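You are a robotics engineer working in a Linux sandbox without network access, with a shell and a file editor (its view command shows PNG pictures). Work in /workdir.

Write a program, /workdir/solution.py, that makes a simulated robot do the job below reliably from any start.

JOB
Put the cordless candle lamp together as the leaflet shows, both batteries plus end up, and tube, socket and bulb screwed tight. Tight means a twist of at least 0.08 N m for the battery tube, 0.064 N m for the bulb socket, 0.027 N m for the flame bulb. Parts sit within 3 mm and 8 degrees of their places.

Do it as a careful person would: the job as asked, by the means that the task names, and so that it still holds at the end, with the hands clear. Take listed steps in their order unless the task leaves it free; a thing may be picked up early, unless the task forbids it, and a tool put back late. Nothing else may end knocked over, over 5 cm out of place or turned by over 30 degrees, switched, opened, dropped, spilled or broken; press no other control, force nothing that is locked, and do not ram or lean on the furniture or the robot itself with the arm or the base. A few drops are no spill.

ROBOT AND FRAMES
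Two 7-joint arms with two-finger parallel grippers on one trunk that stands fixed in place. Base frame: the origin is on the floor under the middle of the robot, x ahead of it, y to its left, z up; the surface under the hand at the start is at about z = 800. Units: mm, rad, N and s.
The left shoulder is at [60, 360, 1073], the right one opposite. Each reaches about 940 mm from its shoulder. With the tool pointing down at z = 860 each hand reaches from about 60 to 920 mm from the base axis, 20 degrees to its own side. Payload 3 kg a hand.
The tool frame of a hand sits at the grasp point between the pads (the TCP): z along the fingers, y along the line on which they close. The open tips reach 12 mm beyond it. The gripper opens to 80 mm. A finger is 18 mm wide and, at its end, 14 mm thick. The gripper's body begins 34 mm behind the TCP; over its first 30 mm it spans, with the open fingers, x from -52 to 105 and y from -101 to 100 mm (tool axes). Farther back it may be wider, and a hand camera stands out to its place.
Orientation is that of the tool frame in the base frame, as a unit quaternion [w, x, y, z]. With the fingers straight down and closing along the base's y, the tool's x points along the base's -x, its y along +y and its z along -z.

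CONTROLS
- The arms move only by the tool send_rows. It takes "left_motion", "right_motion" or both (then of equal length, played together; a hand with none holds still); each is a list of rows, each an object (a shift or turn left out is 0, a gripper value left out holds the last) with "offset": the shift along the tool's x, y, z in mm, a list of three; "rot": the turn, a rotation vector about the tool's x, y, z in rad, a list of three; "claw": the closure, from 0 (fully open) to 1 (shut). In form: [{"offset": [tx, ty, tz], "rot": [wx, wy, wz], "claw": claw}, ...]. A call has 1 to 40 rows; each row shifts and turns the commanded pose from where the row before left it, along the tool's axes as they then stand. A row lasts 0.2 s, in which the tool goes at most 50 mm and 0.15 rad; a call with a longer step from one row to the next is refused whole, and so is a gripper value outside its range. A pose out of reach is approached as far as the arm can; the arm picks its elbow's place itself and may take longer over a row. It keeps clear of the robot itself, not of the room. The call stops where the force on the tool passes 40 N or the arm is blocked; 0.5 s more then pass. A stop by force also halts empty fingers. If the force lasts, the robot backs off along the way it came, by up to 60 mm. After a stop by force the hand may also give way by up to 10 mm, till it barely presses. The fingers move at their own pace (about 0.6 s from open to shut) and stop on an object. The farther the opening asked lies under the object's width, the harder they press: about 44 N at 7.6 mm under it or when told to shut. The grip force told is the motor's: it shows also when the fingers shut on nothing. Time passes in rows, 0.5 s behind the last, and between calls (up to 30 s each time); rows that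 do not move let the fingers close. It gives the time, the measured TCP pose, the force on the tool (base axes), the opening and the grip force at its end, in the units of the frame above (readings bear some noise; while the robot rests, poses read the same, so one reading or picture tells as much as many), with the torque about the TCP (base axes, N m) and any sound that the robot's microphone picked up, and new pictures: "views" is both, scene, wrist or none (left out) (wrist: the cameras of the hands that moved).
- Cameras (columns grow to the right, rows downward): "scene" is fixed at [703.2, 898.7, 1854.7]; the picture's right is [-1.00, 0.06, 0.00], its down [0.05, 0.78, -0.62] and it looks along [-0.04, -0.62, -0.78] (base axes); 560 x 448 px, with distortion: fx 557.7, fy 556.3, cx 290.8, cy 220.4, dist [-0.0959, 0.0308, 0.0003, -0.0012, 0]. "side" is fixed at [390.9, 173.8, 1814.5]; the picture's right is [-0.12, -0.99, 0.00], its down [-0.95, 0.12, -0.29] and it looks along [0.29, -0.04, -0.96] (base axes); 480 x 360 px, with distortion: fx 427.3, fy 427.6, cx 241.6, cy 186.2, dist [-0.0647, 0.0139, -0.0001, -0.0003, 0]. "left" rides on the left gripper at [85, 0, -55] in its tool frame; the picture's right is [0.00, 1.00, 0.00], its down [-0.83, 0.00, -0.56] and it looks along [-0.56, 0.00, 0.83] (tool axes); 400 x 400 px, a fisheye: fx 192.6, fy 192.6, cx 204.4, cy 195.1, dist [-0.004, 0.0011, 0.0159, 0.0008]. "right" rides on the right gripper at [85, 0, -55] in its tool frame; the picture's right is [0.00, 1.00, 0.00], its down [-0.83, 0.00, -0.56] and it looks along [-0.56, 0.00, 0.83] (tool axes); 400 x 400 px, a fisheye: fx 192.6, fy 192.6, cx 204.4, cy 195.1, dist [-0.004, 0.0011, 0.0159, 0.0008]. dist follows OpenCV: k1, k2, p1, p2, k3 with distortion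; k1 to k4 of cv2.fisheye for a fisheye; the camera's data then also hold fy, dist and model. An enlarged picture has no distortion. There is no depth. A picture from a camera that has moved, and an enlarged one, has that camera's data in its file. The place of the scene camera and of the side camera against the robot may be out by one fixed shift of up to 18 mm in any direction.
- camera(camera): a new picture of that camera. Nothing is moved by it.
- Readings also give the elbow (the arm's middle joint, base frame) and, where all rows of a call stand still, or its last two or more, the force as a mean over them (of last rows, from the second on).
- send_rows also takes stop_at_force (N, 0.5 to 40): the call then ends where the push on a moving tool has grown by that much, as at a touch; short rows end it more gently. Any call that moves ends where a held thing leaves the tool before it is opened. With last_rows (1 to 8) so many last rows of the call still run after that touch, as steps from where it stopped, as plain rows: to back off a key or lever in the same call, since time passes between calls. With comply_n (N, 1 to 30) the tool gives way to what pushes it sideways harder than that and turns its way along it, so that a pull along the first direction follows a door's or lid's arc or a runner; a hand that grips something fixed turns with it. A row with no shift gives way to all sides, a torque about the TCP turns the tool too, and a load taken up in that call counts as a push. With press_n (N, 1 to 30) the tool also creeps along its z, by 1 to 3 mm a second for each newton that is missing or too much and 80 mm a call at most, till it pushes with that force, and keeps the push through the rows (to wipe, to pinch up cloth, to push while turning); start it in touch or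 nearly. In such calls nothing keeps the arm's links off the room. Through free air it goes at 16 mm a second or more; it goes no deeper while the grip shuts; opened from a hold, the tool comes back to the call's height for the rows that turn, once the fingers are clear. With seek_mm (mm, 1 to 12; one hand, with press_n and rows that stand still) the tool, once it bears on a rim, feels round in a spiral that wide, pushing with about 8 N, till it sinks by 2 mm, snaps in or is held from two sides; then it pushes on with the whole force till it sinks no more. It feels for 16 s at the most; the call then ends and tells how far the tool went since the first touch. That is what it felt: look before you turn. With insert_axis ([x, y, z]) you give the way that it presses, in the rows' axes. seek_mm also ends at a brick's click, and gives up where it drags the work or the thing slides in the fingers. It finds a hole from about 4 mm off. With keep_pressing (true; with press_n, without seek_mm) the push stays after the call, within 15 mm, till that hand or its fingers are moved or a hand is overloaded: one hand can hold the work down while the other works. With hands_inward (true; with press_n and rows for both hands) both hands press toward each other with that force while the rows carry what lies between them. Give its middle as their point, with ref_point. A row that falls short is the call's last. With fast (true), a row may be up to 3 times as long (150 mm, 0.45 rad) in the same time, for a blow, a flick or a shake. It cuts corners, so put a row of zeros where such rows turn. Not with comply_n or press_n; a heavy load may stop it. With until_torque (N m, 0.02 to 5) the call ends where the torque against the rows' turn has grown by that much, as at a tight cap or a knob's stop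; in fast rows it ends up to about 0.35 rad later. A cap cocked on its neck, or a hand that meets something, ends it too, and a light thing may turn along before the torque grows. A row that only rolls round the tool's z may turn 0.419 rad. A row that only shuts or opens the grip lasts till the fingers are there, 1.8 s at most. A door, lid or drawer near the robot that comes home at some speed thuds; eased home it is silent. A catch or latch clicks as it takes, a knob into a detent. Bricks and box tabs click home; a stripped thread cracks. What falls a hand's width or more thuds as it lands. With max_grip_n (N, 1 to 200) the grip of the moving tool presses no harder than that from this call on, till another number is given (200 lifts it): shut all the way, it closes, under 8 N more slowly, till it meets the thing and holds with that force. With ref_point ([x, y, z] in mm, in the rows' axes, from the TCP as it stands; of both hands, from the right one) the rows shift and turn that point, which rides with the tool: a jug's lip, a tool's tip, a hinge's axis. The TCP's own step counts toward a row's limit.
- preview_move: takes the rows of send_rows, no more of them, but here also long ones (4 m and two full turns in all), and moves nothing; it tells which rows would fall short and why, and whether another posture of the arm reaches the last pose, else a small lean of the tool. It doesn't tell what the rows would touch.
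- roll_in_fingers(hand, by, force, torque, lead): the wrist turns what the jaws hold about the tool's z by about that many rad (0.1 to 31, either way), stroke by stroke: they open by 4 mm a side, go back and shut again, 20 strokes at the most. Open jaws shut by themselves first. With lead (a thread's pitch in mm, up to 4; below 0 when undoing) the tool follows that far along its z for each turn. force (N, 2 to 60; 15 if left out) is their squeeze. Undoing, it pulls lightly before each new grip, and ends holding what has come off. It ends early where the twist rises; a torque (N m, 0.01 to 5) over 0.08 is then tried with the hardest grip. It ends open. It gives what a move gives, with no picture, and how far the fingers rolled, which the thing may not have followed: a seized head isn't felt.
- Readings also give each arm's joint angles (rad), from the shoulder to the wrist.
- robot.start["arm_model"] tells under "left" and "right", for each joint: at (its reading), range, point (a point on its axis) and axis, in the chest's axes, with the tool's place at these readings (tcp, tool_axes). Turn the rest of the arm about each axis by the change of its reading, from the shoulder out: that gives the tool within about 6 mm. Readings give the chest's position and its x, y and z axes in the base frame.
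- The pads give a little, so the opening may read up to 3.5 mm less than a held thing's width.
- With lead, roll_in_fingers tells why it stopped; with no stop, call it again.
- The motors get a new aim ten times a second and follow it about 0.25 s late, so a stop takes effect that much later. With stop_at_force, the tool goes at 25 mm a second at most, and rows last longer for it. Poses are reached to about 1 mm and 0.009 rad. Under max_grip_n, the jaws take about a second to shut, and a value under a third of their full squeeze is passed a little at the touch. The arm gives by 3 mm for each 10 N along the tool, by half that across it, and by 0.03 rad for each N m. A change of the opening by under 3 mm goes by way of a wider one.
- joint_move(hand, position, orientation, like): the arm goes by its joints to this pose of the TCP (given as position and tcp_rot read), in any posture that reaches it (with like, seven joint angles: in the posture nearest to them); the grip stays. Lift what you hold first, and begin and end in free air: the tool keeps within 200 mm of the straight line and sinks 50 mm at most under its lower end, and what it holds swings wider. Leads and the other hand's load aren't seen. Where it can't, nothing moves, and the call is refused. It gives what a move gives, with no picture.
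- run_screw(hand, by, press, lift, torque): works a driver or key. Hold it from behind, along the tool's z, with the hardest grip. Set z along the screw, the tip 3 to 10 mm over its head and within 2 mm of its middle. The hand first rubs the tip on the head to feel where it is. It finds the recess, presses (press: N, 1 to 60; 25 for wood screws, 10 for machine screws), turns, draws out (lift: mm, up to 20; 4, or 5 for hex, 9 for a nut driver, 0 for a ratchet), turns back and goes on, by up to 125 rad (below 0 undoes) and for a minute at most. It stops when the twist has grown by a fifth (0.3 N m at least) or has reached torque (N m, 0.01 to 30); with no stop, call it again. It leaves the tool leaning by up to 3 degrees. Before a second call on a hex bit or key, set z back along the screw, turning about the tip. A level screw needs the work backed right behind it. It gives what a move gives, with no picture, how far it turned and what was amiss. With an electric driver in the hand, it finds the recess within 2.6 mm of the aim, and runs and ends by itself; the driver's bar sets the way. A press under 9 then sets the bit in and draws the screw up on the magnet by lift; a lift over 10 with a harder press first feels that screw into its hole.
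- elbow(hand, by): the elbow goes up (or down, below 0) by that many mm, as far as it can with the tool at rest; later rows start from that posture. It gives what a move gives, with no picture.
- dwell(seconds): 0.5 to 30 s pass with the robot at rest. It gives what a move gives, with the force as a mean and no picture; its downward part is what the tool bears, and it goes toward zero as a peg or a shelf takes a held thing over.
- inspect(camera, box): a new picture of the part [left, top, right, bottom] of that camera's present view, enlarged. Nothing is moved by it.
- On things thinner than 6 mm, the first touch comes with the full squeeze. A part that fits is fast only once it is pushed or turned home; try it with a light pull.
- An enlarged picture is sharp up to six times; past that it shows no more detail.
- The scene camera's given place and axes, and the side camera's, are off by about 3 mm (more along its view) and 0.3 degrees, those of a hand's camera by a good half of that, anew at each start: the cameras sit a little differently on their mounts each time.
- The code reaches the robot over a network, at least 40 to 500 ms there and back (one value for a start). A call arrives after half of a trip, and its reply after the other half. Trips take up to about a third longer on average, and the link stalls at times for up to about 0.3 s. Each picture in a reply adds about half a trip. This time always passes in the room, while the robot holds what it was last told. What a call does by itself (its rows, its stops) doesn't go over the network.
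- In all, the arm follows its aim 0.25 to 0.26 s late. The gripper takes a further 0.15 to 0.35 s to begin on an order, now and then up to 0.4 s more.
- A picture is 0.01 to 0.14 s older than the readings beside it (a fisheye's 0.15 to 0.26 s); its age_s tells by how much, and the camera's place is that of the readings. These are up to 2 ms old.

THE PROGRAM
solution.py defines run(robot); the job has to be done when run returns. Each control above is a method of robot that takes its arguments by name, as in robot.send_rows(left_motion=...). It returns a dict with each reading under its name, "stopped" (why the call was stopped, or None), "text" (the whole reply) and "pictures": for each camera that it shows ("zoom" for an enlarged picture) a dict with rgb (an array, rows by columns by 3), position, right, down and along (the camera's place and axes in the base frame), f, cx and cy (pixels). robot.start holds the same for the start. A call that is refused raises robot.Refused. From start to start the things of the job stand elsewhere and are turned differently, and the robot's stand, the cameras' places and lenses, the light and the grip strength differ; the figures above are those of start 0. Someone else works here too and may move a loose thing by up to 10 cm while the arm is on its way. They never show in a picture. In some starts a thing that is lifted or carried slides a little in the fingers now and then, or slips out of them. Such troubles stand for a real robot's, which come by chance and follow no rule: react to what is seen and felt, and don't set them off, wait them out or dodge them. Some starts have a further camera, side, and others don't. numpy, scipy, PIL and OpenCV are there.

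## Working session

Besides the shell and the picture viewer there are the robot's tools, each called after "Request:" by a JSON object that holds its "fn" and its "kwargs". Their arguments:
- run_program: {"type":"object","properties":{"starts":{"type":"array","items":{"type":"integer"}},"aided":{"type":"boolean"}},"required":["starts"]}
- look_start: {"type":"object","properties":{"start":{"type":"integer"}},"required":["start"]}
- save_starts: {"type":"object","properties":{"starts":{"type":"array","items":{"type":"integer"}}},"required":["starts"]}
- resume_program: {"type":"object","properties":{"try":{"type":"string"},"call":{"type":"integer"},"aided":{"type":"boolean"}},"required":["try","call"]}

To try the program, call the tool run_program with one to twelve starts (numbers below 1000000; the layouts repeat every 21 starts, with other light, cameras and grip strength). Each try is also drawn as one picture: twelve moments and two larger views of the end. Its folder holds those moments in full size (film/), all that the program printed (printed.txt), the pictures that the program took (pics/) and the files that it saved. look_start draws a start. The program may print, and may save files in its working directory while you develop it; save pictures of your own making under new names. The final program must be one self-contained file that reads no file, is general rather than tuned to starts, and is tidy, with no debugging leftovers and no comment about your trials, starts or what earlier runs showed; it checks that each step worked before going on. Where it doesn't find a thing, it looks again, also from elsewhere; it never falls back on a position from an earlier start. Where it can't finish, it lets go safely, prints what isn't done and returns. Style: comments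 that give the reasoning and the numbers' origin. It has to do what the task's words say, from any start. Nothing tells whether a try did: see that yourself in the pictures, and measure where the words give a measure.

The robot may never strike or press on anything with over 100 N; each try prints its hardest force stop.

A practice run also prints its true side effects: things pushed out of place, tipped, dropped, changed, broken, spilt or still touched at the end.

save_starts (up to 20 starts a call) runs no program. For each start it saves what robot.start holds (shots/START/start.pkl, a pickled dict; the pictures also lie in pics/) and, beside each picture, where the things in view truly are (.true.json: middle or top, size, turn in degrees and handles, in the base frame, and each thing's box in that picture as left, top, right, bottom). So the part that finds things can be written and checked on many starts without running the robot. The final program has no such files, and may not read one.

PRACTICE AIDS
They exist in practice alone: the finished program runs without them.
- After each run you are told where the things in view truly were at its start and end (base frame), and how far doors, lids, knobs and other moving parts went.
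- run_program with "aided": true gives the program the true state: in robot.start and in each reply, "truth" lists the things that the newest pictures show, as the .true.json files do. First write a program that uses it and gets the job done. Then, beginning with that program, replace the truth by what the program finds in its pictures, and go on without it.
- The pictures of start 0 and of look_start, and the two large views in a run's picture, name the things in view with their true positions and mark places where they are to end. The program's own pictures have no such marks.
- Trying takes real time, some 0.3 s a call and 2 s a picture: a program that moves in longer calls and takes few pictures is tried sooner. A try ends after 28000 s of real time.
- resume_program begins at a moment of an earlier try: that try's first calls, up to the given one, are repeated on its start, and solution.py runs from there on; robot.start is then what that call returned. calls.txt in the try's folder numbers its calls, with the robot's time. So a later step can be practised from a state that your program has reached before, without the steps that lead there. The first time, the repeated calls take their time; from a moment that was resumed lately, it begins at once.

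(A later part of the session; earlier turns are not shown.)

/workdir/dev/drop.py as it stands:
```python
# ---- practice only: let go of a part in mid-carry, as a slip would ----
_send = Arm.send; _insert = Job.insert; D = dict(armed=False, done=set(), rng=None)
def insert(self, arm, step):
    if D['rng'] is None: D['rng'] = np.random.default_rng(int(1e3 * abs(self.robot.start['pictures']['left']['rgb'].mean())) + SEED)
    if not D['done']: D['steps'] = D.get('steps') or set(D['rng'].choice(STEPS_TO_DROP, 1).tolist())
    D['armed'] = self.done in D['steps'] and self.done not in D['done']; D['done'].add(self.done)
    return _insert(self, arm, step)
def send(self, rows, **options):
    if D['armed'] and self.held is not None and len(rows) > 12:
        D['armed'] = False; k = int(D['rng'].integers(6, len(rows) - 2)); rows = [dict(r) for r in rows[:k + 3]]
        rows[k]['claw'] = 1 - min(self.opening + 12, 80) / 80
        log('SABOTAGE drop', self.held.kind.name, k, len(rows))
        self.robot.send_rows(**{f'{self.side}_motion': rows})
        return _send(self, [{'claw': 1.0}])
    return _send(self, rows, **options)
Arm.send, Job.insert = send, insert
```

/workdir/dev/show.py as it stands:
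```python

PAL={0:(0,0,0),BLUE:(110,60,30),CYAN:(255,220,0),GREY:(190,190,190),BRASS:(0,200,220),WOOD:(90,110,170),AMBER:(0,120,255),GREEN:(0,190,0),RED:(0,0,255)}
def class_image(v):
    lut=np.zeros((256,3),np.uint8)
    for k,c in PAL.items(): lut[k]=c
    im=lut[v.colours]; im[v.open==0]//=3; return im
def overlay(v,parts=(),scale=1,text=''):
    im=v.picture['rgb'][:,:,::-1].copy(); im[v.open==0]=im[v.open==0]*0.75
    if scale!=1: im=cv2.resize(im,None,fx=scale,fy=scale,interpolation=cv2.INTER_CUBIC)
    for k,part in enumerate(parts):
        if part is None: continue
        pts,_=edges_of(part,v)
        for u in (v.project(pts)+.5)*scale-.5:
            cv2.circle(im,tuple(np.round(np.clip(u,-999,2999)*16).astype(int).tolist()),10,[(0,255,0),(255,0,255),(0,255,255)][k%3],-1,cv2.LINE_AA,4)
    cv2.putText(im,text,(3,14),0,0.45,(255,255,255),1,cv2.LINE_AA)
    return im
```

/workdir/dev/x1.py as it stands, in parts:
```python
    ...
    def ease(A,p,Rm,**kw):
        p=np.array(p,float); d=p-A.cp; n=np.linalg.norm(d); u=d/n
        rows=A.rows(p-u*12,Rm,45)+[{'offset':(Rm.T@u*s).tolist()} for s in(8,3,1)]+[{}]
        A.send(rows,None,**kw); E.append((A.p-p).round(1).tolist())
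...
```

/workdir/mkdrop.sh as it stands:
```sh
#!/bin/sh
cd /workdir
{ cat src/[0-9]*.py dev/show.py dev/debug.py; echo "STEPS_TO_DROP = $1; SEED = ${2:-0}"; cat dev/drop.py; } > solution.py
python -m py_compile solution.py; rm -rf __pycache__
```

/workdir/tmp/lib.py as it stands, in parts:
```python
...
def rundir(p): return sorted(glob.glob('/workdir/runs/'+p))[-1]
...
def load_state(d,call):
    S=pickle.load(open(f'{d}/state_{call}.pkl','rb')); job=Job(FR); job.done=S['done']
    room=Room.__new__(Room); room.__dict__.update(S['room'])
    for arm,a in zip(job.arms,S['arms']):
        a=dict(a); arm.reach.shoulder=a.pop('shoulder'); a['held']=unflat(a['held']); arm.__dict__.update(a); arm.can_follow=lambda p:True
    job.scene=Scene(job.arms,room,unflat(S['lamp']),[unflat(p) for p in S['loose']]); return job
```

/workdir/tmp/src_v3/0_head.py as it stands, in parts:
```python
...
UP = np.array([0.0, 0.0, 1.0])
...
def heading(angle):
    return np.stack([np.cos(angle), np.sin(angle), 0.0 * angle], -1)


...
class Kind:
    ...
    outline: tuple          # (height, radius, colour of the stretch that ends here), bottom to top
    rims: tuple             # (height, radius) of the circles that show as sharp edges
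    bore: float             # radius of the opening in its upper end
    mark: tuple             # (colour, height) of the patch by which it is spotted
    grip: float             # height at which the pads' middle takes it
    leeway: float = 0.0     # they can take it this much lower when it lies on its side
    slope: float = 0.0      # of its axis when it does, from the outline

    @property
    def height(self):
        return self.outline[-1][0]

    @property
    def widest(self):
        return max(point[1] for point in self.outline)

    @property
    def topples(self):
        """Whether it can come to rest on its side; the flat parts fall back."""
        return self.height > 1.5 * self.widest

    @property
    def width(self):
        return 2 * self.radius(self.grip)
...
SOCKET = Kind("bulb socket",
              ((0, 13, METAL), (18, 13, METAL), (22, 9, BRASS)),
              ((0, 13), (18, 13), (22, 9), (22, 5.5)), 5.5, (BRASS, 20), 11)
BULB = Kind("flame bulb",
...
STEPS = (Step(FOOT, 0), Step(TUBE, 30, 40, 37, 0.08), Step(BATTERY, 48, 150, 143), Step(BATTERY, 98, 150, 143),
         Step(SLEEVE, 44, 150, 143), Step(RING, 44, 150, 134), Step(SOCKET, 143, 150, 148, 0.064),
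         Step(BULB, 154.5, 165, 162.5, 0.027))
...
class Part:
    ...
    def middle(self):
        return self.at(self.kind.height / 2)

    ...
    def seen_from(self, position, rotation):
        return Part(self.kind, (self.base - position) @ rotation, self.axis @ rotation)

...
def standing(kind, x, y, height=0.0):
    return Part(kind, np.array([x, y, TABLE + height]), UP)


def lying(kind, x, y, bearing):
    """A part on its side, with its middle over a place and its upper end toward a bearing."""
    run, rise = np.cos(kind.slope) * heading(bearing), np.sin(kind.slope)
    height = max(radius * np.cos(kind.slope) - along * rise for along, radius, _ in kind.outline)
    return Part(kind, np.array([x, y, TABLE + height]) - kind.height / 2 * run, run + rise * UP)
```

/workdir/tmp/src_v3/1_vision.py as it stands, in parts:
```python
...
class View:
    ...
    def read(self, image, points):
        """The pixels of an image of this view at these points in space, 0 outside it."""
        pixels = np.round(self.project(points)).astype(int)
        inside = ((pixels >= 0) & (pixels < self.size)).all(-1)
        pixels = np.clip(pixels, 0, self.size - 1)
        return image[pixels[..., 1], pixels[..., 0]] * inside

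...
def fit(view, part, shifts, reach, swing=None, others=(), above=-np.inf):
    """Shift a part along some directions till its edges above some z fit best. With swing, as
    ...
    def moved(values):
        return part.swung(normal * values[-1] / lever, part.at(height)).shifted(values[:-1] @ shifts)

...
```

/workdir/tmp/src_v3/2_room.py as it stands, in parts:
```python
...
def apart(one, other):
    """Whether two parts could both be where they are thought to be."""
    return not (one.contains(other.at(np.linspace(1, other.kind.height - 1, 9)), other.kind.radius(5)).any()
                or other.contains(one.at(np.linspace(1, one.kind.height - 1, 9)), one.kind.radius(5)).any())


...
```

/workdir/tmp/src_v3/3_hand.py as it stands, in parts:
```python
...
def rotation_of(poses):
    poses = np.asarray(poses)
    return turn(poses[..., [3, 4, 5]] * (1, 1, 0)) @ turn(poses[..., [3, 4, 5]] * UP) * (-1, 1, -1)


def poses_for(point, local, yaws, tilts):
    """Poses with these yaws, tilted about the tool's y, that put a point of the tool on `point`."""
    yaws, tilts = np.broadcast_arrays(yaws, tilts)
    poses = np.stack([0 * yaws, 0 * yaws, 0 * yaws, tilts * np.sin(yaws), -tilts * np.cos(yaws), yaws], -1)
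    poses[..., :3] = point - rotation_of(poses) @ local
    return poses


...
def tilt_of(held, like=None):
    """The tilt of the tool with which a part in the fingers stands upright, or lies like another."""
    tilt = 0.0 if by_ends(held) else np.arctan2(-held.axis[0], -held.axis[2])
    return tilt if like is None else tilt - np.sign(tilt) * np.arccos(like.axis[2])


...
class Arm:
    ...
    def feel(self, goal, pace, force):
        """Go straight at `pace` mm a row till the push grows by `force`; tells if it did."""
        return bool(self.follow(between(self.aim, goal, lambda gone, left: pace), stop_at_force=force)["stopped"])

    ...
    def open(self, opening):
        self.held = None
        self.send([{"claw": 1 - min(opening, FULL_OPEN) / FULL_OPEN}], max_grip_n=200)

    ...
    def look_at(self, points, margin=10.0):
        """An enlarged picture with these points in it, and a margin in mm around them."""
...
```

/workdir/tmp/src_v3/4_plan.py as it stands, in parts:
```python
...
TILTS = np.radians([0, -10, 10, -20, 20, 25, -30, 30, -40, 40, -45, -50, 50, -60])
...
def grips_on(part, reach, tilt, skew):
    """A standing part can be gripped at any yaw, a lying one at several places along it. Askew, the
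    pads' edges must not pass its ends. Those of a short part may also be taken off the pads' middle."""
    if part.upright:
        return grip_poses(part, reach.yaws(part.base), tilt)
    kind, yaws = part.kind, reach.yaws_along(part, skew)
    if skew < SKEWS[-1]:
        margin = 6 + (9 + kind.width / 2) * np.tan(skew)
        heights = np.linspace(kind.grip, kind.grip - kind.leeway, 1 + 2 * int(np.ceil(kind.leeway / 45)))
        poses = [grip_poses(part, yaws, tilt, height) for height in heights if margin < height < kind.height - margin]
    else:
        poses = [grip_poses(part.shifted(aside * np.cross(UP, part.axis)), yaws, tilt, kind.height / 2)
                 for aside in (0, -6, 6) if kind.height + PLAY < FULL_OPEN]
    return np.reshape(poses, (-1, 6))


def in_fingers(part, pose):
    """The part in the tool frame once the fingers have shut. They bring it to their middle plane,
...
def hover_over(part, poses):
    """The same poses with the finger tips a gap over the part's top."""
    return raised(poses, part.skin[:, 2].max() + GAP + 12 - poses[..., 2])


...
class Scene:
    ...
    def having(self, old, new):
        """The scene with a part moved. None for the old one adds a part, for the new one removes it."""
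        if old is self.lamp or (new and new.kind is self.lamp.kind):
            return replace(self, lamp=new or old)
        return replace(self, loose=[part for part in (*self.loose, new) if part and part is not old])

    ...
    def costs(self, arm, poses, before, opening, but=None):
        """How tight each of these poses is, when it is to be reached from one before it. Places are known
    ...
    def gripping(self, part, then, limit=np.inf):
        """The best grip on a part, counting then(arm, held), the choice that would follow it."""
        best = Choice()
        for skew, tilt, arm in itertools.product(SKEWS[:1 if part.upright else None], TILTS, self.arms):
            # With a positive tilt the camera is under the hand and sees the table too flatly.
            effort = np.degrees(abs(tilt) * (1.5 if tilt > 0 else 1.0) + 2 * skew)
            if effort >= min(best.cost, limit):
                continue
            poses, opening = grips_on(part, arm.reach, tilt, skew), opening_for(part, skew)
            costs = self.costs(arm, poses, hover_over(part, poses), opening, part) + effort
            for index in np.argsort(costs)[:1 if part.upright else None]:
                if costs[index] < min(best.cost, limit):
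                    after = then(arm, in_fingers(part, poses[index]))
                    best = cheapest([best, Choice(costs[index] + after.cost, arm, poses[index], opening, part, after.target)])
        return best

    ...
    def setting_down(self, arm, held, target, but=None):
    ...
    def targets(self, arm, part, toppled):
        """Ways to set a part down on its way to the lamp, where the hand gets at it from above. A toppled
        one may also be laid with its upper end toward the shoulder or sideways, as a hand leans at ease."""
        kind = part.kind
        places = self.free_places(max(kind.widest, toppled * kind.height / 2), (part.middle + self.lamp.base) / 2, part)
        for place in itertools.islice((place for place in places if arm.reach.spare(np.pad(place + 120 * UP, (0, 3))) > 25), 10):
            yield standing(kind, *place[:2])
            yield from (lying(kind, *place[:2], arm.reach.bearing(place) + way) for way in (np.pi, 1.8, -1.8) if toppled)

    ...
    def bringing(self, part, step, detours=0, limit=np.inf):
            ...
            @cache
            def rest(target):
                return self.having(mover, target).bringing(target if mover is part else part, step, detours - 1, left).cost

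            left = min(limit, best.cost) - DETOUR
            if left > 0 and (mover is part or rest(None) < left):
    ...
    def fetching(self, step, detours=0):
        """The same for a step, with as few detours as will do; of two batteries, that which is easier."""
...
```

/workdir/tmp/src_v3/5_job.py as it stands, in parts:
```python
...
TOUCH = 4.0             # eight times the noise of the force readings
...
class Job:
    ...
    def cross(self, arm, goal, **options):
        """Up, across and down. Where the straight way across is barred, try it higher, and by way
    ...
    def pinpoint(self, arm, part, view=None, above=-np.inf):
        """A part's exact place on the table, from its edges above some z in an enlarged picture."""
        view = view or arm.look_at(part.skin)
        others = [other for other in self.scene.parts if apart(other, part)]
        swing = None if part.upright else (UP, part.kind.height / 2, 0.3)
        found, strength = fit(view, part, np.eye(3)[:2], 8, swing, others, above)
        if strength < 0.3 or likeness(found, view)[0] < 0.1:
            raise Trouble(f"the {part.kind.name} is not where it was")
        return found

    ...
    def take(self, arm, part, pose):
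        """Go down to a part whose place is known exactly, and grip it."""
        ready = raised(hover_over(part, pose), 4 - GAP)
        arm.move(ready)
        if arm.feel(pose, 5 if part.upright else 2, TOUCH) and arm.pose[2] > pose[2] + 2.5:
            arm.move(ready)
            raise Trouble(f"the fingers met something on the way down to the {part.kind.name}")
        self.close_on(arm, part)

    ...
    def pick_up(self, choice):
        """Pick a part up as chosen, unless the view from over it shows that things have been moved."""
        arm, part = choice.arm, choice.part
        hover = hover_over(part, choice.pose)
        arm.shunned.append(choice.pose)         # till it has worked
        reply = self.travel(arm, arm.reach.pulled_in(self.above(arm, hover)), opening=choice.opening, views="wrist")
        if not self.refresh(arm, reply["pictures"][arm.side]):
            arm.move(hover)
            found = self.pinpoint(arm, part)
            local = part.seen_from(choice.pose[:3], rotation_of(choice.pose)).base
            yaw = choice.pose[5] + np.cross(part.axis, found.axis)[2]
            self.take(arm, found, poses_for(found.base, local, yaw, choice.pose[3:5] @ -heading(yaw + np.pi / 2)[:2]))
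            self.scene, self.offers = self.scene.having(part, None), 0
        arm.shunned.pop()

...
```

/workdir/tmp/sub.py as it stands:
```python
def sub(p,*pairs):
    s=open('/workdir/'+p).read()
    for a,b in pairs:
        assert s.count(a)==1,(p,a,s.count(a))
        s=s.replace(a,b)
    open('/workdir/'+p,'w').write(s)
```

View /workdir/tmp/a.png

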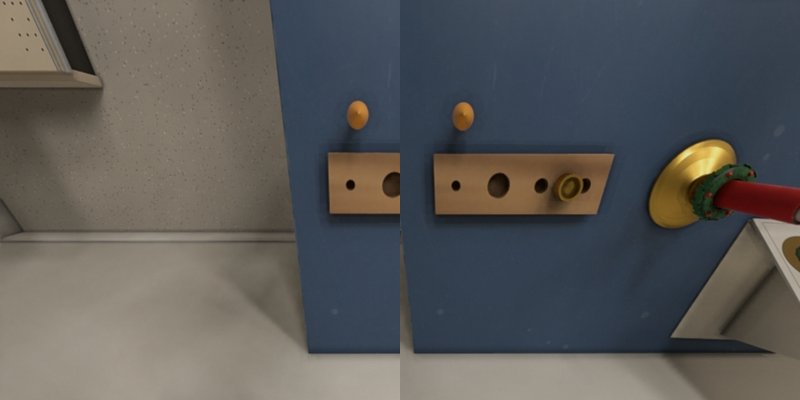

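```bash
cd /workdir && export OMP_NUM_THREADS=1 OPENBLAS_NUM_THREADS=1; cat > tmp/t_box.py <<'E'
exec(open('/workdir/tmp/lib.py').read())
for d in sorted(glob.glob('/workdir/runs/0[23]*')):
    st=sorted(int(f.split('_')[-1][:-4]) for f in glob.glob(d+'/state_*'))
    if not st or d[-12:] < '' : continue
    try: room=load_state(d,st[0]).scene.room
    except Exception as e: continue
    b=[(m[:2].round().tolist(),h.round().tolist()) for m,h,a in room.boxes]
    odd=[x for x in b if x[0][1]<440 and not (abs(max(x[1])-82)<12 and abs(min(x[1])-28)<8)]
    if odd or '030_start10' in d: print(d.split('/')[-1],b)
E
python tmp/t_box.py | tail -30
```

```text
029_start87 [([801.0, 642.0], [94.0, 152.0]), ([736.0, -304.0], [103.0, 37.0])]
029_start88 [([756.0, 616.0], [89.0, 125.0]), ([683.0, -302.0], [103.0, 34.0]), ([898.0, 496.0], [31.0, 45.0])]
029_start89 [([774.0, 572.0], [104.0, 181.0]), ([682.0, -304.0], [103.0, 35.0])]
029_start90 [([683.0, -251.0], [102.0, 34.0]), ([765.0, 641.0], [91.0, 97.0]), ([892.0, 516.0], [33.0, 49.0])]
029_start91 [([863.0, 644.0], [101.0, 152.0]), ([787.0, -303.0], [102.0, 38.0])]
029_start92 [([803.0, 590.0], [93.0, 146.0]), ([733.0, -355.0], [104.0, 36.0])]
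029_start93 [([746.0, 588.0], [86.0, 147.0]), ([683.0, -354.0], [105.0, 35.0])]
030_start100 [([683.0, -202.0], [34.0, 99.0]), ([753.0, 729.0], [92.0, 135.0]), ([875.0, 517.0], [42.0, 68.0])]
030_start101 [([746.0, 697.0], [90.0, 157.0]), ([684.0, -252.0], [101.0, 35.0]), ([909.0, 513.0], [28.0, 34.0])]
030_start102 [([747.0, 644.0], [89.0, 157.0]), ([685.0, -304.0], [103.0, 35.0])]
030_start94 [([684.0, -200.0], [99.0, 37.0]), ([755.0, 732.0], [93.0, 140.0]), ([881.0, 591.0], [44.0, 60.0])]
030_start95 [([746.0, 645.0], [89.0, 154.0]), ([685.0, -304.0], [103.0, 36.0])]
030_start96 [([747.0, 587.0], [87.0, 149.0]), ([683.0, -356.0], [105.0, 34.0])]
030_start98 [([757.0, 609.0], [89.0, 121.0]), ([683.0, -304.0], [103.0, 36.0]), ([876.0, 489.0], [36.0, 63.0])]
030_start99 [([745.0, 587.0], [86.0, 147.0]), ([687.0, -355.0], [38.0, 104.0])]
031_start105 [([803.0, 702.0], [97.0, 156.0]), ([734.0, -252.0], [103.0, 37.0]), ([962.0, 511.0], [26.0, 29.0])]
031_start106 [([747.0, 698.0], [91.0, 158.0]), ([685.0, -254.0], [101.0, 36.0]), ([903.0, 515.0], [30.0, 40.0])]
031_start107 [([806.0, 743.0], [98.0, 149.0]), ([736.0, -201.0], [37.0, 100.0]), ([947.0, 574.0], [33.0, 44.0])]
031_start109 [([758.0, 614.0], [89.0, 122.0]), ([685.0, -304.0], [103.0, 36.0]), ([888.0, 496.0], [33.0, 55.0])]
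031_start110 [([755.0, 612.0], [89.0, 120.0]), ([685.0, -304.0], [103.0, 36.0]), ([886.0, 480.0], [55.0, 32.0])]
031_start112 [([863.0, 646.0], [101.0, 153.0]), ([786.0, -303.0], [104.0, 37.0])]
031_start113 [([802.0, 587.0], [93.0, 146.0]), ([735.0, -356.0], [105.0, 36.0])]
031_start114 [([747.0, 588.0], [87.0, 148.0]), ([682.0, -354.0], [105.0, 33.0])]
031_start87 [([801.0, 643.0], [94.0, 151.0]), ([736.0, -304.0], [103.0, 37.0])]
034_start130 [([792.0, 588.0], [116.0, 160.0]), ([683.0, -304.0], [103.0, 34.0])]
034_start132 [([748.0, 696.0], [91.0, 160.0]), ([684.0, -253.0], [102.0, 35.0]), ([888.0, 516.0], [35.0, 53.0])]
034_start133 [([859.0, 643.0], [101.0, 152.0]), ([787.0, -304.0], [103.0, 38.0])]
034_start134 [([802.0, 586.0], [93.0, 146.0]), ([734.0, -355.0], [104.0, 37.0])]
034_start135 [([746.0, 592.0], [87.0, 148.0]), ([683.0, -354.0], [105.0, 36.0])]
034_start141 [([748.0, 587.0], [88.0, 148.0]), ([686.0, -355.0], [37.0, 104.0])]
```

```bash
cd /workdir && export OMP_NUM_THREADS=1 OPENBLAS_NUM_THREADS=1; cat tmp/sub.py; cat > tmp/e.py <<'E'
exec(open('/workdir/tmp/sub.py').read())
sub('src/0_head.py',
("((0, 13), (18, 13), (22, 9), (22, 5.5)), 5.5","((0, 10.5), (0, 13), (18, 13), (22, 9), (22, 5.5)), 5.5"),
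('''    @property
    def bearing(self):
        return np.arctan2(self.axis[1], self.axis[0])
''','''    @property
    def on_end(self):
        return abs(self.axis[2]) > 0.98

    @property
    def bearing(self):
        return np.arctan2(self.axis[1], self.axis[0])
'''),
('''def lying(kind, x, y, bearing):
    """A part on its side, with its middle over a place and its upper end toward a bearing."""
    run, rise = np.cos(kind.slope) * heading(bearing), np.sin(kind.slope)
    height = max(radius * np.cos(kind.slope) - along * rise for along, radius, _ in kind.outline)
''','''def lying(kind, x, y, bearing, dip=0.0):
    """A part on its side, with its middle over a place and its upper end toward a bearing. With a dip,
    that end is tipped down so much more."""
    run, rise = np.cos(kind.slope - dip) * heading(bearing), np.sin(kind.slope - dip)
    height = max(radius * np.linalg.norm(run) - along * rise for along, radius, _ in kind.outline)
'''))
sub('src/4_plan.py',
("    if part.upright:\n        return grip_poses","    if part.on_end:\n        return grip_poses"),
("SKEWS[:1 if part.upright else None]","SKEWS[:1 if part.on_end else None]"),
("np.argsort(costs)[:1 if part.upright else None]","np.argsort(costs)[:1 if part.on_end else None]"),
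('''        one may also be laid with its upper end toward the shoulder or sideways, as a hand leans at ease."""
        kind = part.kind
''','''        one may also be laid with its upper end toward the shoulder or sideways, as a hand leans at ease.
        So near the table a hand swings through 70 degrees only: a part on its head tips over the last 20."""
        kind, dip = part.kind, np.radians(20) * (part.axis[2] < -0.2)
'''),
("            yield from (lying(kind, *place[:2], arm.reach.bearing(place) + way) for way in (np.pi, 1.8, -1.8) if toppled)",
"            for way in (np.pi, 1.8, -1.8) if toppled else ():\n                yield lying(kind, *place[:2], arm.reach.bearing(place) + way, dip)"))
sub('src/5_job.py',
('''        """A part's exact place on the table, from its edges above some z in an enlarged picture."""
        view = view or arm.look_at(part.skin)
        others = [other for other in self.scene.parts if apart(other, part)]
        swing = None if part.upright else (UP, part.kind.height / 2, 0.3)
        found, strength = fit(view, part, np.eye(3)[:2], 8, swing, others, above)
''','''        """A part's exact place on the table, from its edges above some z in an enlarged picture. From afar
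        the socket looks alike however it rests; so unless it plainly stands, all ways are tried."""
        view = view or arm.look_at(part.skin)
        others = [other for other in self.scene.parts if apart(other, part)]

        def fitted(guess):
            swing = None if guess.on_end else (UP, guess.kind.height / 2, 0.3)
            return fit(view, guess, np.eye(3)[:2], 8, swing, others, above)

        found, strength = fitted(part)
        if part.kind is SOCKET and not (part.upright and strength > 0.45):
            x, y, _ = part.middle
            ways = [standing(SOCKET, x, y), lying(SOCKET, x, y, 0.0, np.pi / 2)]
            ways += [lying(SOCKET, x, y, angle) for angle in np.arange(12) * np.pi / 6]
            found, strength = max(map(fitted, ways), key=lambda pair: pair[1])
'''),
("arm.feel(pose, 5 if part.upright else 2, TOUCH)","arm.feel(pose, 5 if part.on_end else 2, TOUCH)"),
('''        """Pick a part up as chosen, unless the view from over it shows that things have been moved."""''',
'''        """Pick a part up as chosen, unless the view from over it shows things otherwise than they seemed."""'''),
('''            local = part.seen_from(choice.pose[:3], rotation_of(choice.pose)).base
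            yaw = choice.pose[5] + np.cross(part.axis, found.axis)[2]
            self.take(arm, found, poses_for(found.base, local, yaw, choice.pose[3:5] @ -heading(yaw + np.pi / 2)[:2]))
            self.scene, self.offers = self.scene.having(part, None), 0
''','''            if found.axis @ part.axis > 0.85:
                local = part.seen_from(choice.pose[:3], rotation_of(choice.pose)).base
                yaw = choice.pose[5] + np.cross(part.axis, found.axis)[2]
                self.take(arm, found, poses_for(found.base, local, yaw, choice.pose[3:5] @ -heading(yaw + np.pi / 2)[:2]))
                found, self.offers = None, 0
            self.scene = self.scene.having(part, found)
'''))
E
python tmp/e.py; cat > tmp/t_inv.py <<'E'
exec(open('/workdir/tmp/lib.py').read())
for run in ('034_start133','034_start141','034_start130','034_start132'):
  d=rundir(run); st=sorted(int(f.split('_')[-1][:-4]) for f in glob.glob(d+'/state_*'))
  job=[j for j in (load_state(d,c) for c in st) if j.done==6][0]; sc=job.scene
  p=[p for p in sc.loose if p.kind is SOCKET][0]
  for dx,dy,b,dip in ((0,0,0,np.pi/2),(40,-60,0,np.pi/2),(0,0,0.3,0),(0,0,1.6,0),(0,0,3,0)):
    q=lying(SOCKET,p.base[0]+dx,p.base[1]+dy,b,dip); s=sc.having(p,q); t0=time.time(); c=s.fetching(STEPS[6],2)
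    print(run[-3:],q.base,q.axis,round(c.cost),c.arm and c.arm.side,c.pose is not None and np.round(c.pose,2).tolist(),c.target and (c.target.base,c.target.axis),f'{time.time()-t0:.0f}s')
E
python tmp/t_inv.py
```

```text
def sub(p,*pairs):
    s=open('/workdir/'+p).read()
    for a,b in pairs:
        assert s.count(a)==1,(p,a,s.count(a))
        s=s.replace(a,b)
    open('/workdir/'+p,'w').write(s)
Still running in the background as job /tmp/bash_jobs.1000/46d81f6dd9bf (pid 2252).
```

```bash
cat /tmp/bash_jobs.1000/46d81f6dd9bf/stdout /tmp/bash_jobs.1000/46d81f6dd9bf/stderr; kill -- -$(cat /tmp/bash_jobs.1000/46d81f6dd9bf/pid); cd /workdir;  export OMP_NUM_THREADS=1 OPENBLAS_NUM_THREADS=1; timeout 300 python -u tmp/t_inv.py
```

```text
def sub(p,*pairs):
    s=open('/workdir/'+p).read()
    for a,b in pairs:
        assert s.count(a)==1,(p,a,s.count(a))
        s=s.replace(a,b)
    open('/workdir/'+p,'w').write(s)
```

```bash
cd /workdir;  export OMP_NUM_THREADS=1 OPENBLAS_NUM_THREADS=1; cat > tmp/t_inv2.py <<'E'
exec(open('/workdir/tmp/lib.py').read())
d=rundir('034_start133'); st=sorted(int(f.split('_')[-1][:-4]) for f in glob.glob(d+'/state_*'))
job=[j for j in (load_state(d,c) for c in st) if j.done==6][0]; sc=job.scene
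p=[p for p in sc.loose if p.kind is SOCKET][0]; print(p.base,sc.lamp.base,sc.room.front,sc.room.back)
q=lying(SOCKET,700,-30,0,np.pi/2); s=sc.having(p,q); print(q.base,q.axis)
for arm in job.arms:
  for t in TILTS:
    poses=grips_on(q,arm.reach,t,0); c=s.costs(arm,poses,hover_over(q,poses),46,q)
    if c.min()<np.inf:
        held=in_fingers(q,poses[c.argmin()]); T=list(s.targets(arm,q,True)); t0=time.time()
        o=[s.setting_down(arm,held,x,q).cost for x in T]
        print(arm.side,round(np.degrees(t)),round(c.min()),round(np.degrees(tilt_of(held))),round(np.degrees(tilt_of(held,T[1]))),len(T),np.sort(o)[:4].round(),f'{time.time()-t0:.1f}')
for b in (0,1,2,3,4,5):
  for dip in (0,.35):
    q=lying(SOCKET,700,-30,b,dip); t0=time.time(); c=sc.having(p,q).fetching(STEPS[6],0); print(b,dip,round(min(c.cost,9999)),c.pose is not None and np.round(c.pose,2).tolist(),f'{time.time()-t0:.1f}')
E
timeout 250 python -u tmp/t_inv2.py
```

```text
[754.4 112.3 800. ] [ 766.7 -114.6  800. ] 630.0 1046.0
[700. -30. 822.] [ 0.  0. -1.]
right 0 0 180 70 40 [inf inf inf inf] 0.0
right -10 0 170 60 40 [inf inf inf inf] 0.0
right 10 2 -170 -60 40 [inf inf inf inf] 0.3
right -20 0 160 50 40 [inf inf inf inf] 0.2
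right 20 2 -160 -50 40 [101. 101. 111.  inf] 0.3
right 25 15 -155 -45 40 [26. 26. 29. 38.] 0.3
right -30 0 150 40 40 [inf inf inf inf] 0.2
right 30 175 -150 -40 40 [ 4.  4.  9. 24.] 0.3
right -40 7 140 30 40 [77. inf inf inf] 0.3
right -45 32 135 25 40 [16. 61. 83. inf] 0.3
right -50 169 130 20 40 [ 3. 38. 42. 48.] 0.3
left 0 0 180 70 40 [inf inf inf inf] 0.0
left -10 2 170 60 40 [inf inf inf inf] 0.0
left 10 0 -170 -60 40 [inf inf inf inf] 0.2
left -20 1 160 50 40 [inf inf inf inf] 0.2
left 20 0 -160 -50 40 [110. 134. 175.  inf] 0.2
left 25 14 -155 -45 40 [ 47.  52. 153.  inf] 0.3
left -30 1 150 40 40 [inf inf inf inf] 0.2
left 30 173 -150 -40 40 [25. 35. 56. 61.] 0.3
left -40 7 140 30 40 [ 62. 193. 207. 250.] 0.2
left -45 32 135 25 40 [35. 60. 64. 64.] 0.2
left -50 169 130 20 40 [37. 41. 49. 49.] 0.2
0 0 9999 False 1.1
0 0.35 9999 False 1.2
1 0 85 [701.04, -28.38, 816.5, -0.59, 0.38, 1.0] 0.5
1 0.35 9999 False 1.4
2 0 55 [699.57, -29.07, 815.82, -0.32, -0.15, -1.14] 0.4
2 0.35 9999 False 1.2
3 0 57 [698.98, -29.86, 815.82, -0.05, -0.35, -0.14] 0.6
3 0.35 9999 False 1.2
4 0 9999 False 1.3
4 0.35 9999 False 1.2
5 0 9999 False 1.1
5 0.35 9999 False 1.1
```

```bash
cd /workdir;  export OMP_NUM_THREADS=1 OPENBLAS_NUM_THREADS=1; cat > tmp/e.py <<'E'
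exec(open('/workdir/tmp/sub.py').read())
sub('src/4_plan.py',
('''            def rest(target):
                return self.having''','''            def rest(target):
                if target and not target.upright:       # as it will lie once it is let go
                    target = lying(target.kind, *target.middle[:2], target.bearing)
                return self.having'''))
E
python tmp/e.py; timeout 550 python -u tmp/t_inv.py
```

```text
133 [754.4 112.3 822. ] [ 0.  0. -1.] 254 left [753.39, 113.06, 816.09, -0.28, -0.34, -0.68] (array([719.9, 186.7, 818.4]), array([ 0. ,  0.9, -0.3])) 18s
133 [794.4  52.3 822. ] [ 0.  0. -1.] 269 right [792.25, 52.32, 816.4, -0.02, -0.79, 3.11] (array([697.7,  70.1, 818.4]), array([-0.7,  0.6, -0.3])) 15s
133 [743.9 109.  813. ] [1.  0.3 0. ] 180 left [754.37, 112.26, 816.0, 0.0, -0.0, 0.3] (array([729.8,  11.9, 813. ]), array([-0.9,  0.5,  0. ])) 12s
133 [754.7 101.3 813. ] [-0.  1.  0.] 359 left [760.37, 112.44, 816.0, 0.0, -0.0, 0.03] (array([730. ,  57.5, 813. ]), array([-0.9,  0.4,  0. ])) 15s
133 [765.3 110.7 813. ] [-1.   0.1  0. ] 56 left [753.36, 112.41, 815.82, -0.05, -0.35, -0.14] None 0s
141 [668.3  26.4 822. ] [ 0.  0. -1.] 393 right [666.45, 27.44, 816.4, -0.37, -0.69, 2.65] (array([ 762.1, -160. ,  818.4]), array([-0.5,  0.8, -0.3])) 86sTraceback (most recent call last):
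  File "/workdir/tmp/t_inv.py", line 8, in <module>
    print(run[-3:],q.base,q.axis,round(c.cost),c.arm and c.arm.side,c.pose is not None and np.round(c.pose,2).tolist(),c.target and (c.target.base,c.target.axis),f'{time.time()-t0:.0f}s')
                                 ~~~~~^^^^^^^^
OverflowError: cannot convert float infinity to integer
```

```bash
cd /workdir; sed -i 's/round(c.cost)/round(min(c.cost,9999))/; s/(.034_start133.,/(/' tmp/t_inv.py; (OMP_NUM_THREADS=1 OPENBLAS_NUM_THREADS=1 timeout 1500 python -u tmp/t_inv.py > tmp/o.txt 2>&1 &) ; ./mkdrop.sh "[6]" 1
```

```text
(no output)
```

Request:
{"fn": "run_program", "kwargs": {"starts": [141,133,126,131,136,137,138,140], "aided": true}}

```text
start 141: the program ran to its end; ended at 1107 s after 435 calls; force stops 0; side effects: none; picture: runs/035_start141/film.png
truly, at the start (base frame, mm): weighted lamp foot middle [625.0, -90.0, 820.0], turned -174.0 degrees; battery middle [801.0, -314.0, 825.0], turned 17.0 degrees; battery middle [716.0, -61.0, 825.0], turned -36.0 degrees; candle sleeve middle [752.0, -337.0, 848.0], turned -174.0 degrees; holly ring middle [594.0, 164.0, 808.0], turned -160.0 degrees; battery tube middle [743.0, -198.0, 860.0], turned 55.0 degrees; bulb socket middle [668.0, 27.0, 811.0], turned -65.0 degrees; flame bulb middle [816.0, -457.0, 829.0], turned -58.0 degrees; drilled parts block middle [680.0, -350.0, 810.0], turned -90.0 degrees; leaflet middle [829.0, 180.0, 933.0], turned -90.0 degrees
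truly, at the end (base frame, mm): weighted lamp foot middle [625.0, -89.0, 820.0], turned -173.0 degrees; battery middle [625.0, -88.0, 923.0], turned -130.0 degrees; battery middle [625.0, -89.0, 873.0], turned -137.0 degrees; candle sleeve middle [625.0, -88.0, 892.0], turned -153.0 degrees; holly ring middle [625.0, -89.0, 852.0], turned 174.0 degrees; battery tube middle [625.0, -89.0, 890.0], turned 68.0 degrees; bulb socket middle [150.0, -86.0, 57.0], turned -172.0 degrees; flame bulb middle [816.0, -457.0, 829.0], turned -58.0 degrees; drilled parts block middle [680.0, -350.0, 810.0], turned -90.0 degrees; tissue box middle [729.0, 551.0, 836.0], turned -72.0 degrees
truly, parts that move: top wrapping sideboard drawer slides from 0 (shut) to 308 (open) mm: 0 at the start, 0 to 0 on the way, 0 at the end; right wrapping sideboard door turns from 0 (shut) to 108 (open) degrees: 0 at the start, 0 to 0 on the way, 0 at the end; middle wrapping sideboard drawer slides from 0 (shut) to 308 (open) mm: 0 at the start, 0 to 0 on the way, 0 at the end
Step 4, attempt 1: the battery left the fingers.
Step 4, attempt 2: the battery left the fingers.
Step 7, attempt 1: the bulb socket left the fingers.
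Step 7, attempt 2: there is no way to bring the bulb socket to the lamp.
Step 7, attempt 3: the bulb socket cannot be set on the lamp as it is held.
Step 7, attempt 4: the bulb socket cannot be set on the lamp as it is held.
Step 7, attempt 5: the bulb socket cannot be set on the lamp as it is held.
Step 7, attempt 6: the bulb socket cannot be set on the lamp as it is held.
Step 7, attempt 7: the bulb socket left the fingers.
Step 7, attempt 8: the bulb socket is not to be seen on the lamp.
Step 7, attempt 9: the bulb socket is not to be seen on the lamp.
Not done: bulb socket, flame bulb.
robot time 1107 s, calls 435, real 1324 s

start 133: the program ran to its end; ended at 914 s after 419 calls; force stops 0; side effects: lamp socket on the floor; picture: runs/035_start133/film.png
truly, at the start (base frame, mm): weighted lamp foot middle [810.0, -84.0, 820.0], turned 115.0 degrees; battery middle [709.0, -246.0, 825.0], turned -114.0 degrees; battery middle [667.0, -31.0, 825.0], turned -77.0 degrees; candle sleeve middle [907.0, -116.0, 848.0], turned 17.0 degrees; holly ring middle [707.0, 43.0, 808.0], turned 12.0 degrees; battery tube middle [869.0, -213.0, 860.0], turned -43.0 degrees; bulb socket middle [755.0, 113.0, 811.0], turned 96.0 degrees; flame bulb middle [680.0, -285.0, 829.0], turned -154.0 degrees; leaflet middle [920.0, 234.0, 933.0], turned -90.0 degrees; drilled parts block middle [780.0, -300.0, 810.0], turned -90.0 degrees
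truly, at the end (base frame, mm): weighted lamp foot middle [767.0, -112.0, 820.0], turned -21.0 degrees; battery middle [767.0, -112.0, 923.0], turned -89.0 degrees; battery middle [767.0, -112.0, 873.0], turned -86.0 degrees; candle sleeve middle [767.0, -113.0, 892.0], turned -59.0 degrees; holly ring middle [767.0, -112.0, 852.0], turned 0.0 degrees; battery tube middle [767.0, -112.0, 890.0], turned -143.0 degrees; bulb socket middle [566.0, -4.0, 11.0], turned 51.0 degrees; flame bulb middle [721.0, 18.0, 829.0], turned -132.0 degrees
truly, parts that move: top wrapping sideboard drawer slides from 0 (shut) to 308 (open) mm: 0 at the start, 0 to 0 on the way, 0 at the end; right wrapping sideboard door turns from 0 (shut) to 108 (open) degrees: 0 at the start, 0 to 0 on the way, 0 at the end; middle wrapping sideboard drawer slides from 0 (shut) to 308 (open) mm: 0 at the start, 0 to 0 on the way, 0 at the end
Step 7, attempt 1: the bulb socket left the fingers.
Step 7, attempt 2: the bulb socket is not to be seen on the lamp.
Step 7, attempt 3: the bulb socket is not to be seen on the lamp.
Step 7, attempt 4: the bulb socket is not to be seen on the lamp.
Step 7, attempt 5: the bulb socket is not to be seen on the lamp.
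Step 7, attempt 6: the bulb socket is not to be seen on the lamp.
Step 7, attempt 7: the bulb socket is not to be seen on the lamp.
Step 7, attempt 8: the bulb socket is not where it was.
Step 7, attempt 9: no bulb socket is to be seen.
Not done: bulb socket, flame bulb.
robot time 914 s, calls 419, real 1156 s

start 126: the program ran to its end; ended at 565 s after 261 calls; force stops 0; side effects: none; picture: runs/035_start126/film.png
truly, at the start (base frame, mm): weighted lamp foot middle [712.0, 7.0, 820.0], turned -61.0 degrees; battery middle [801.0, -183.0, 825.0], turned -78.0 degrees; battery middle [627.0, 112.0, 825.0], turned 124.0 degrees; candle sleeve middle [652.0, -123.0, 848.0], turned -138.0 degrees; holly ring middle [731.0, 353.0, 808.0], turned 167.0 degrees; battery tube middle [871.0, -24.0, 860.0], turned 111.0 degrees; bulb socket middle [633.0, 164.0, 811.0], turned 15.0 degrees; flame bulb middle [844.0, -326.0, 829.0], turned 154.0 degrees; drilled parts block middle [730.0, -250.0, 810.0], turned -90.0 degrees
truly, at the end (base frame, mm): weighted lamp foot middle [710.0, 12.0, 820.0], turned -48.0 degrees; battery middle [710.0, 12.0, 923.0], turned 7.0 degrees; battery middle [710.0, 12.0, 873.0], turned 122.0 degrees; candle sleeve middle [710.0, 12.0, 892.0], turned -120.0 degrees; holly ring middle [710.0, 12.0, 852.0], turned 129.0 degrees; battery tube middle [710.0, 12.0, 890.0], turned 40.0 degrees; bulb socket middle [710.0, 12.0, 954.0], turned 6.0 degrees; flame bulb middle [710.0, 12.0, 984.0], turned -177.0 degrees
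truly, parts that move: top wrapping sideboard drawer slides from 0 (shut) to 308 (open) mm: 0 at the start, 0 to 0 on the way, 0 at the end; middle wrapping sideboard drawer slides from 0 (shut) to 308 (open) mm: 0 at the start, 0 to 0 on the way, 0 at the end
Step 7, attempt 1: the bulb socket left the fingers.
The lamp is together.
robot time 565 s, calls 261, real 682 s

start 131: the program ran to its end; ended at 554 s after 255 calls; force stops 0; side effects: none; picture: runs/035_start131/film.png
truly, at the start (base frame, mm): weighted lamp foot middle [694.0, -80.0, 820.0], turned 140.0 degrees; battery middle [606.0, -380.0, 825.0], turned 35.0 degrees; battery middle [757.0, -235.0, 825.0], turned 28.0 degrees; candle sleeve middle [598.0, -8.0, 848.0], turned -86.0 degrees; holly ring middle [582.0, -133.0, 808.0], turned -93.0 degrees; battery tube middle [578.0, 98.0, 860.0], turned -167.0 degrees; bulb socket middle [641.0, 187.0, 811.0], turned 104.0 degrees; flame bulb middle [596.0, -207.0, 829.0], turned 53.0 degrees; leaflet middle [787.0, 229.0, 933.0], turned -88.0 degrees; drilled parts block middle [680.0, -300.0, 810.0], turned -90.0 degrees
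truly, at the end (base frame, mm): weighted lamp foot middle [700.0, -81.0, 820.0], turned 115.0 degrees; battery middle [699.0, -81.0, 873.0], turned 45.0 degrees; battery middle [699.0, -81.0, 923.0], turned 48.0 degrees; candle sleeve middle [699.0, -81.0, 892.0], turned -125.0 degrees; holly ring middle [700.0, -80.0, 852.0], turned -125.0 degrees; battery tube middle [700.0, -81.0, 890.0], turned 151.0 degrees; bulb socket middle [700.0, -81.0, 954.0], turned -24.0 degrees; flame bulb middle [700.0, -81.0, 984.0], turned 43.0 degrees; drilled parts block middle [680.0, -300.0, 810.0], turned -90.0 degrees; tissue box middle [729.0, 601.0, 836.0], turned -72.0 degrees
truly, parts that move: top wrapping sideboard drawer slides from 0 (shut) to 308 (open) mm: 0 at the start, 0 to 0 on the way, 0 at the end; right wrapping sideboard door turns from 0 (shut) to 108 (open) degrees: 0 at the start, 0 to 0 on the way, 0 at the end; middle wrapping sideboard drawer slides from 0 (shut) to 308 (open) mm: 0 at the start, 0 to 0 on the way, 0 at the end
Step 7, attempt 1: the bulb socket left the fingers.
The lamp is together.
robot time 554 s, calls 255, real 579 s

start 136: the program ran to its end; ended at 646 s after 278 calls; force stops 0; side effects: none; picture: runs/035_start136/film.png
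truly, at the start (base frame, mm): weighted lamp foot middle [713.0, 31.0, 820.0], turned -15.0 degrees; battery middle [631.0, 101.0, 825.0], turned -78.0 degrees; battery middle [857.0, -289.0, 825.0], turned 78.0 degrees; candle sleeve middle [767.0, -93.0, 848.0], turned -59.0 degrees; holly ring middle [650.0, 294.0, 808.0], turned -20.0 degrees; battery tube middle [611.0, -64.0, 860.0], turned 76.0 degrees; bulb socket middle [601.0, 211.0, 811.0], turned 114.0 degrees; flame bulb middle [758.0, -198.0, 829.0], turned -30.0 degrees; leaflet middle [830.0, 329.0, 933.0], turned -92.0 degrees; drilled parts block middle [680.0, -200.0, 810.0], turned -90.0 degrees
truly, at the end (base frame, mm): weighted lamp foot middle [714.0, 31.0, 820.0], turned -9.0 degrees; battery middle [714.0, 32.0, 873.0], turned -81.0 degrees; battery middle [713.0, 31.0, 923.0], turned 176.0 degrees; candle sleeve middle [714.0, 31.0, 892.0], turned -10.0 degrees; holly ring middle [714.0, 32.0, 852.0], turned -58.0 degrees; battery tube middle [714.0, 31.0, 890.0], turned 94.0 degrees; bulb socket middle [714.0, 31.0, 954.0], turned 47.0 degrees; flame bulb middle [714.0, 31.0, 984.0], turned 68.0 degrees
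truly, parts that move: top wrapping sideboard drawer slides from 0 (shut) to 308 (open) mm: 0 at the start, 0 to 0 on the way, 0 at the end
Step 7, attempt 1: the bulb socket left the fingers.
The lamp is together.
robot time 646 s, calls 278, real 890 s

start 137: the program ran to its end; ended at 956 s after 383 calls; force stops 0; side effects: none; picture: runs/035_start137/film.png
truly, at the start (base frame, mm): weighted lamp foot middle [696.0, -88.0, 820.0], turned -36.0 degrees; battery middle [824.0, -157.0, 825.0], turned 7.0 degrees; battery middle [583.0, -305.0, 825.0], turned 156.0 degrees; candle sleeve middle [775.0, -271.0, 848.0], turned -120.0 degrees; holly ring middle [599.0, 59.0, 808.0], turned -165.0 degrees; battery tube middle [867.0, -41.0, 860.0], turned 4.0 degrees; bulb socket middle [566.0, -17.0, 811.0], turned 25.0 degrees; flame bulb middle [583.0, -385.0, 829.0], turned -10.0 degrees; drilled parts block middle [680.0, -300.0, 810.0], turned -90.0 degrees; leaflet middle [833.0, 229.0, 933.0], turned -91.0 degrees
truly, at the end (base frame, mm): weighted lamp foot middle [698.0, -87.0, 820.0], turned -31.0 degrees; battery middle [698.0, -88.0, 923.0], turned 35.0 degrees; battery middle [697.0, -87.0, 873.0], turned 173.0 degrees; candle sleeve middle [698.0, -87.0, 892.0], turned -104.0 degrees; holly ring middle [698.0, -87.0, 852.0], turned 180.0 degrees; battery tube middle [698.0, -87.0, 890.0], turned 50.0 degrees; bulb socket middle [652.0, 92.0, 813.0], turned 130.0 degrees; flame bulb middle [583.0, -385.0, 829.0], turned -10.0 degrees; tissue box middle [729.0, 601.0, 836.0], turned -72.0 degrees; drilled parts block middle [680.0, -300.0, 810.0], turned -90.0 degrees
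truly, parts that move: top wrapping sideboard drawer slides from 0 (shut) to 308 (open) mm: 0 at the start, 0 to 0 on the way, 0 at the end; right wrapping sideboard door turns from 0 (shut) to 108 (open) degrees: 0 at the start, 0 to 0 on the way, 0 at the end
Step 7, attempt 1: the bulb socket left the fingers.
Step 7, attempt 2: the bulb socket cannot be set on the lamp as it is held.
Step 7, attempt 3: the bulb socket cannot be set on the lamp as it is held.
Step 7, attempt 4: the bulb socket cannot be set on the lamp as it is held.
Step 7, attempt 5: the bulb socket cannot be set on the lamp as it is held.
Step 7, attempt 6: the bulb socket cannot be set on the lamp as it is held.
Step 7, attempt 7: the bulb socket cannot be set on the lamp as it is held.
Step 7, attempt 8: the bulb socket is not where it was.
Step 7, attempt 9: the bulb socket cannot be set on the lamp as it is held.
Not done: bulb socket, flame bulb.
robot time 956 s, calls 383, real 1225 s

start 138: the program ran to its end; ended at 860 s after 364 calls; force stops 0; side effects: lamp socket on the floor; picture: runs/035_start138/film.png
truly, at the start (base frame, mm): weighted lamp foot middle [835.0, -158.0, 820.0], turned 31.0 degrees; battery middle [871.0, -306.0, 825.0], turned 73.0 degrees; battery middle [668.0, -87.0, 825.0], turned -111.0 degrees; candle sleeve middle [659.0, -173.0, 848.0], turned 111.0 degrees; holly ring middle [624.0, 235.0, 808.0], turned -113.0 degrees; battery tube middle [791.0, -319.0, 860.0], turned 143.0 degrees; bulb socket middle [625.0, -80.0, 811.0], turned -124.0 degrees; flame bulb middle [828.0, -386.0, 829.0], turned -48.0 degrees; drilled parts block middle [680.0, -350.0, 810.0], turned -90.0 degrees; leaflet middle [827.0, 142.0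, 933.0], turned -90.0 degrees
truly, at the end (base frame, mm): weighted lamp foot middle [622.0, 116.0, 820.0], turned 66.0 degrees; battery middle [622.0, 116.0, 923.0], turned 148.0 degrees; candle sleeve middle [623.0, 116.0, 892.0], turned 133.0 degrees; holly ring middle [623.0, 115.0, 852.0], turned -124.0 degrees; battery tube middle [622.0, 116.0, 890.0], turned -171.0 degrees; flame bulb middle [828.0, -386.0, 829.0], turned -48.0 degrees; drilled parts block middle [680.0, -350.0, 810.0], turned -90.0 degrees; tissue box middle [729.0, 551.0, 836.0], turned -72.0 degrees
truly, parts that move: top wrapping sideboard drawer slides from 0 (shut) to 308 (open) mm: 0 at the start, 0 to 0 on the way, 0 at the end; middle wrapping sideboard drawer slides from 0 (shut) to 308 (open) mm: 0 at the start, 0 to 0 on the way, 0 at the end; right wrapping sideboard door turns from 0 (shut) to 108 (open) degrees: 0 at the start, 0 to 0 on the way, 0 at the end
Step 7, attempt 1: the bulb socket left the fingers.
Step 7, attempt 2: the bulb socket is not to be seen on the lamp.
Step 7, attempt 3: the bulb socket is not to be seen on the lamp.
Step 7, attempt 4: the bulb socket is not where it was.
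Step 7, attempt 5: the bulb socket is not to be seen on the lamp.
Step 7, attempt 6: the bulb socket is not to be seen on the lamp.
Step 7, attempt 7: the bulb socket is not where it was.
Step 7, attempt 8: the bulb socket is not to be seen on the lamp.
Step 7, attempt 9: the bulb socket is not to be seen on the lamp.
Not done: bulb socket, flame bulb.
robot time 859 s, calls 364, real 1008 s

start 140: the program ran to its end; ended at 791 s after 370 calls; force stops 0; side effects: lamp socket on the floor; picture: runs/035_start140/film.png
truly, at the start (base frame, mm): weighted lamp foot middle [632.0, -52.0, 820.0], turned 160.0 degrees; battery middle [728.0, -1.0, 825.0], turned 158.0 degrees; battery middle [564.0, -235.0, 825.0], turned -168.0 degrees; candle sleeve middle [862.0, -145.0, 848.0], turned -100.0 degrees; holly ring middle [610.0, 115.0, 808.0], turned -120.0 degrees; battery tube middle [593.0, -293.0, 860.0], turned -145.0 degrees; bulb socket middle [644.0, 277.0, 811.0], turned 166.0 degrees; flame bulb middle [735.0, -115.0, 829.0], turned 40.0 degrees; drilled parts block middle [680.0, -300.0, 810.0], turned -90.0 degrees; leaflet middle [785.0, 237.0, 933.0], turned -91.0 degrees
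truly, at the end (base frame, mm): weighted lamp foot middle [623.0, -13.0, 820.0], turned 156.0 degrees; battery middle [623.0, -13.0, 923.0], turned -38.0 degrees; battery middle [623.0, -13.0, 873.0], turned -152.0 degrees; candle sleeve middle [623.0, -13.0, 892.0], turned -41.0 degrees; holly ring middle [624.0, -12.0, 852.0], turned -72.0 degrees; battery tube middle [623.0, -13.0, 890.0], turned -116.0 degrees; bulb socket middle [66.0, -501.0, 13.0], turned -22.0 degrees; flame bulb middle [735.0, -115.0, 829.0], turned 40.0 degrees; drilled parts block middle [680.0, -300.0, 810.0], turned -90.0 degrees; tissue box middle [729.0, 601.0, 836.0], turned -72.0 degrees
truly, parts that move: top wrapping sideboard drawer slides from 0 (shut) to 308 (open) mm: 0 at the start, 0 to 0 on the way, 0 at the end; right wrapping sideboard door turns from 0 (shut) to 108 (open) degrees: 0 at the start, 0 to 0 on the way, 0 at the end; middle wrapping sideboard drawer slides from 0 (shut) to 308 (open) mm: 0 at the start, 0 to 0 on the way, 0 at the end
Step 7, attempt 1: the bulb socket left the fingers.
Step 7, attempt 2: the bulb socket is not to be seen on the lamp.
Step 7, attempt 3: the bulb socket is not to be seen on the lamp.
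Step 7, attempt 4: the bulb socket is not to be seen on the lamp.
Step 7, attempt 5: the bulb socket is not to be seen on the lamp.
Step 7, attempt 6: the bulb socket is not to be seen on the lamp.
Step 7, attempt 7: the bulb socket is not to be seen on the lamp.
Step 7, attempt 8: the bulb socket is not to be seen on the lamp.
Step 7, attempt 9: the bulb socket is not to be seen on the lamp.
Not done: bulb socket, flame bulb.
robot time 791 s, calls 370, real 1024 s
```

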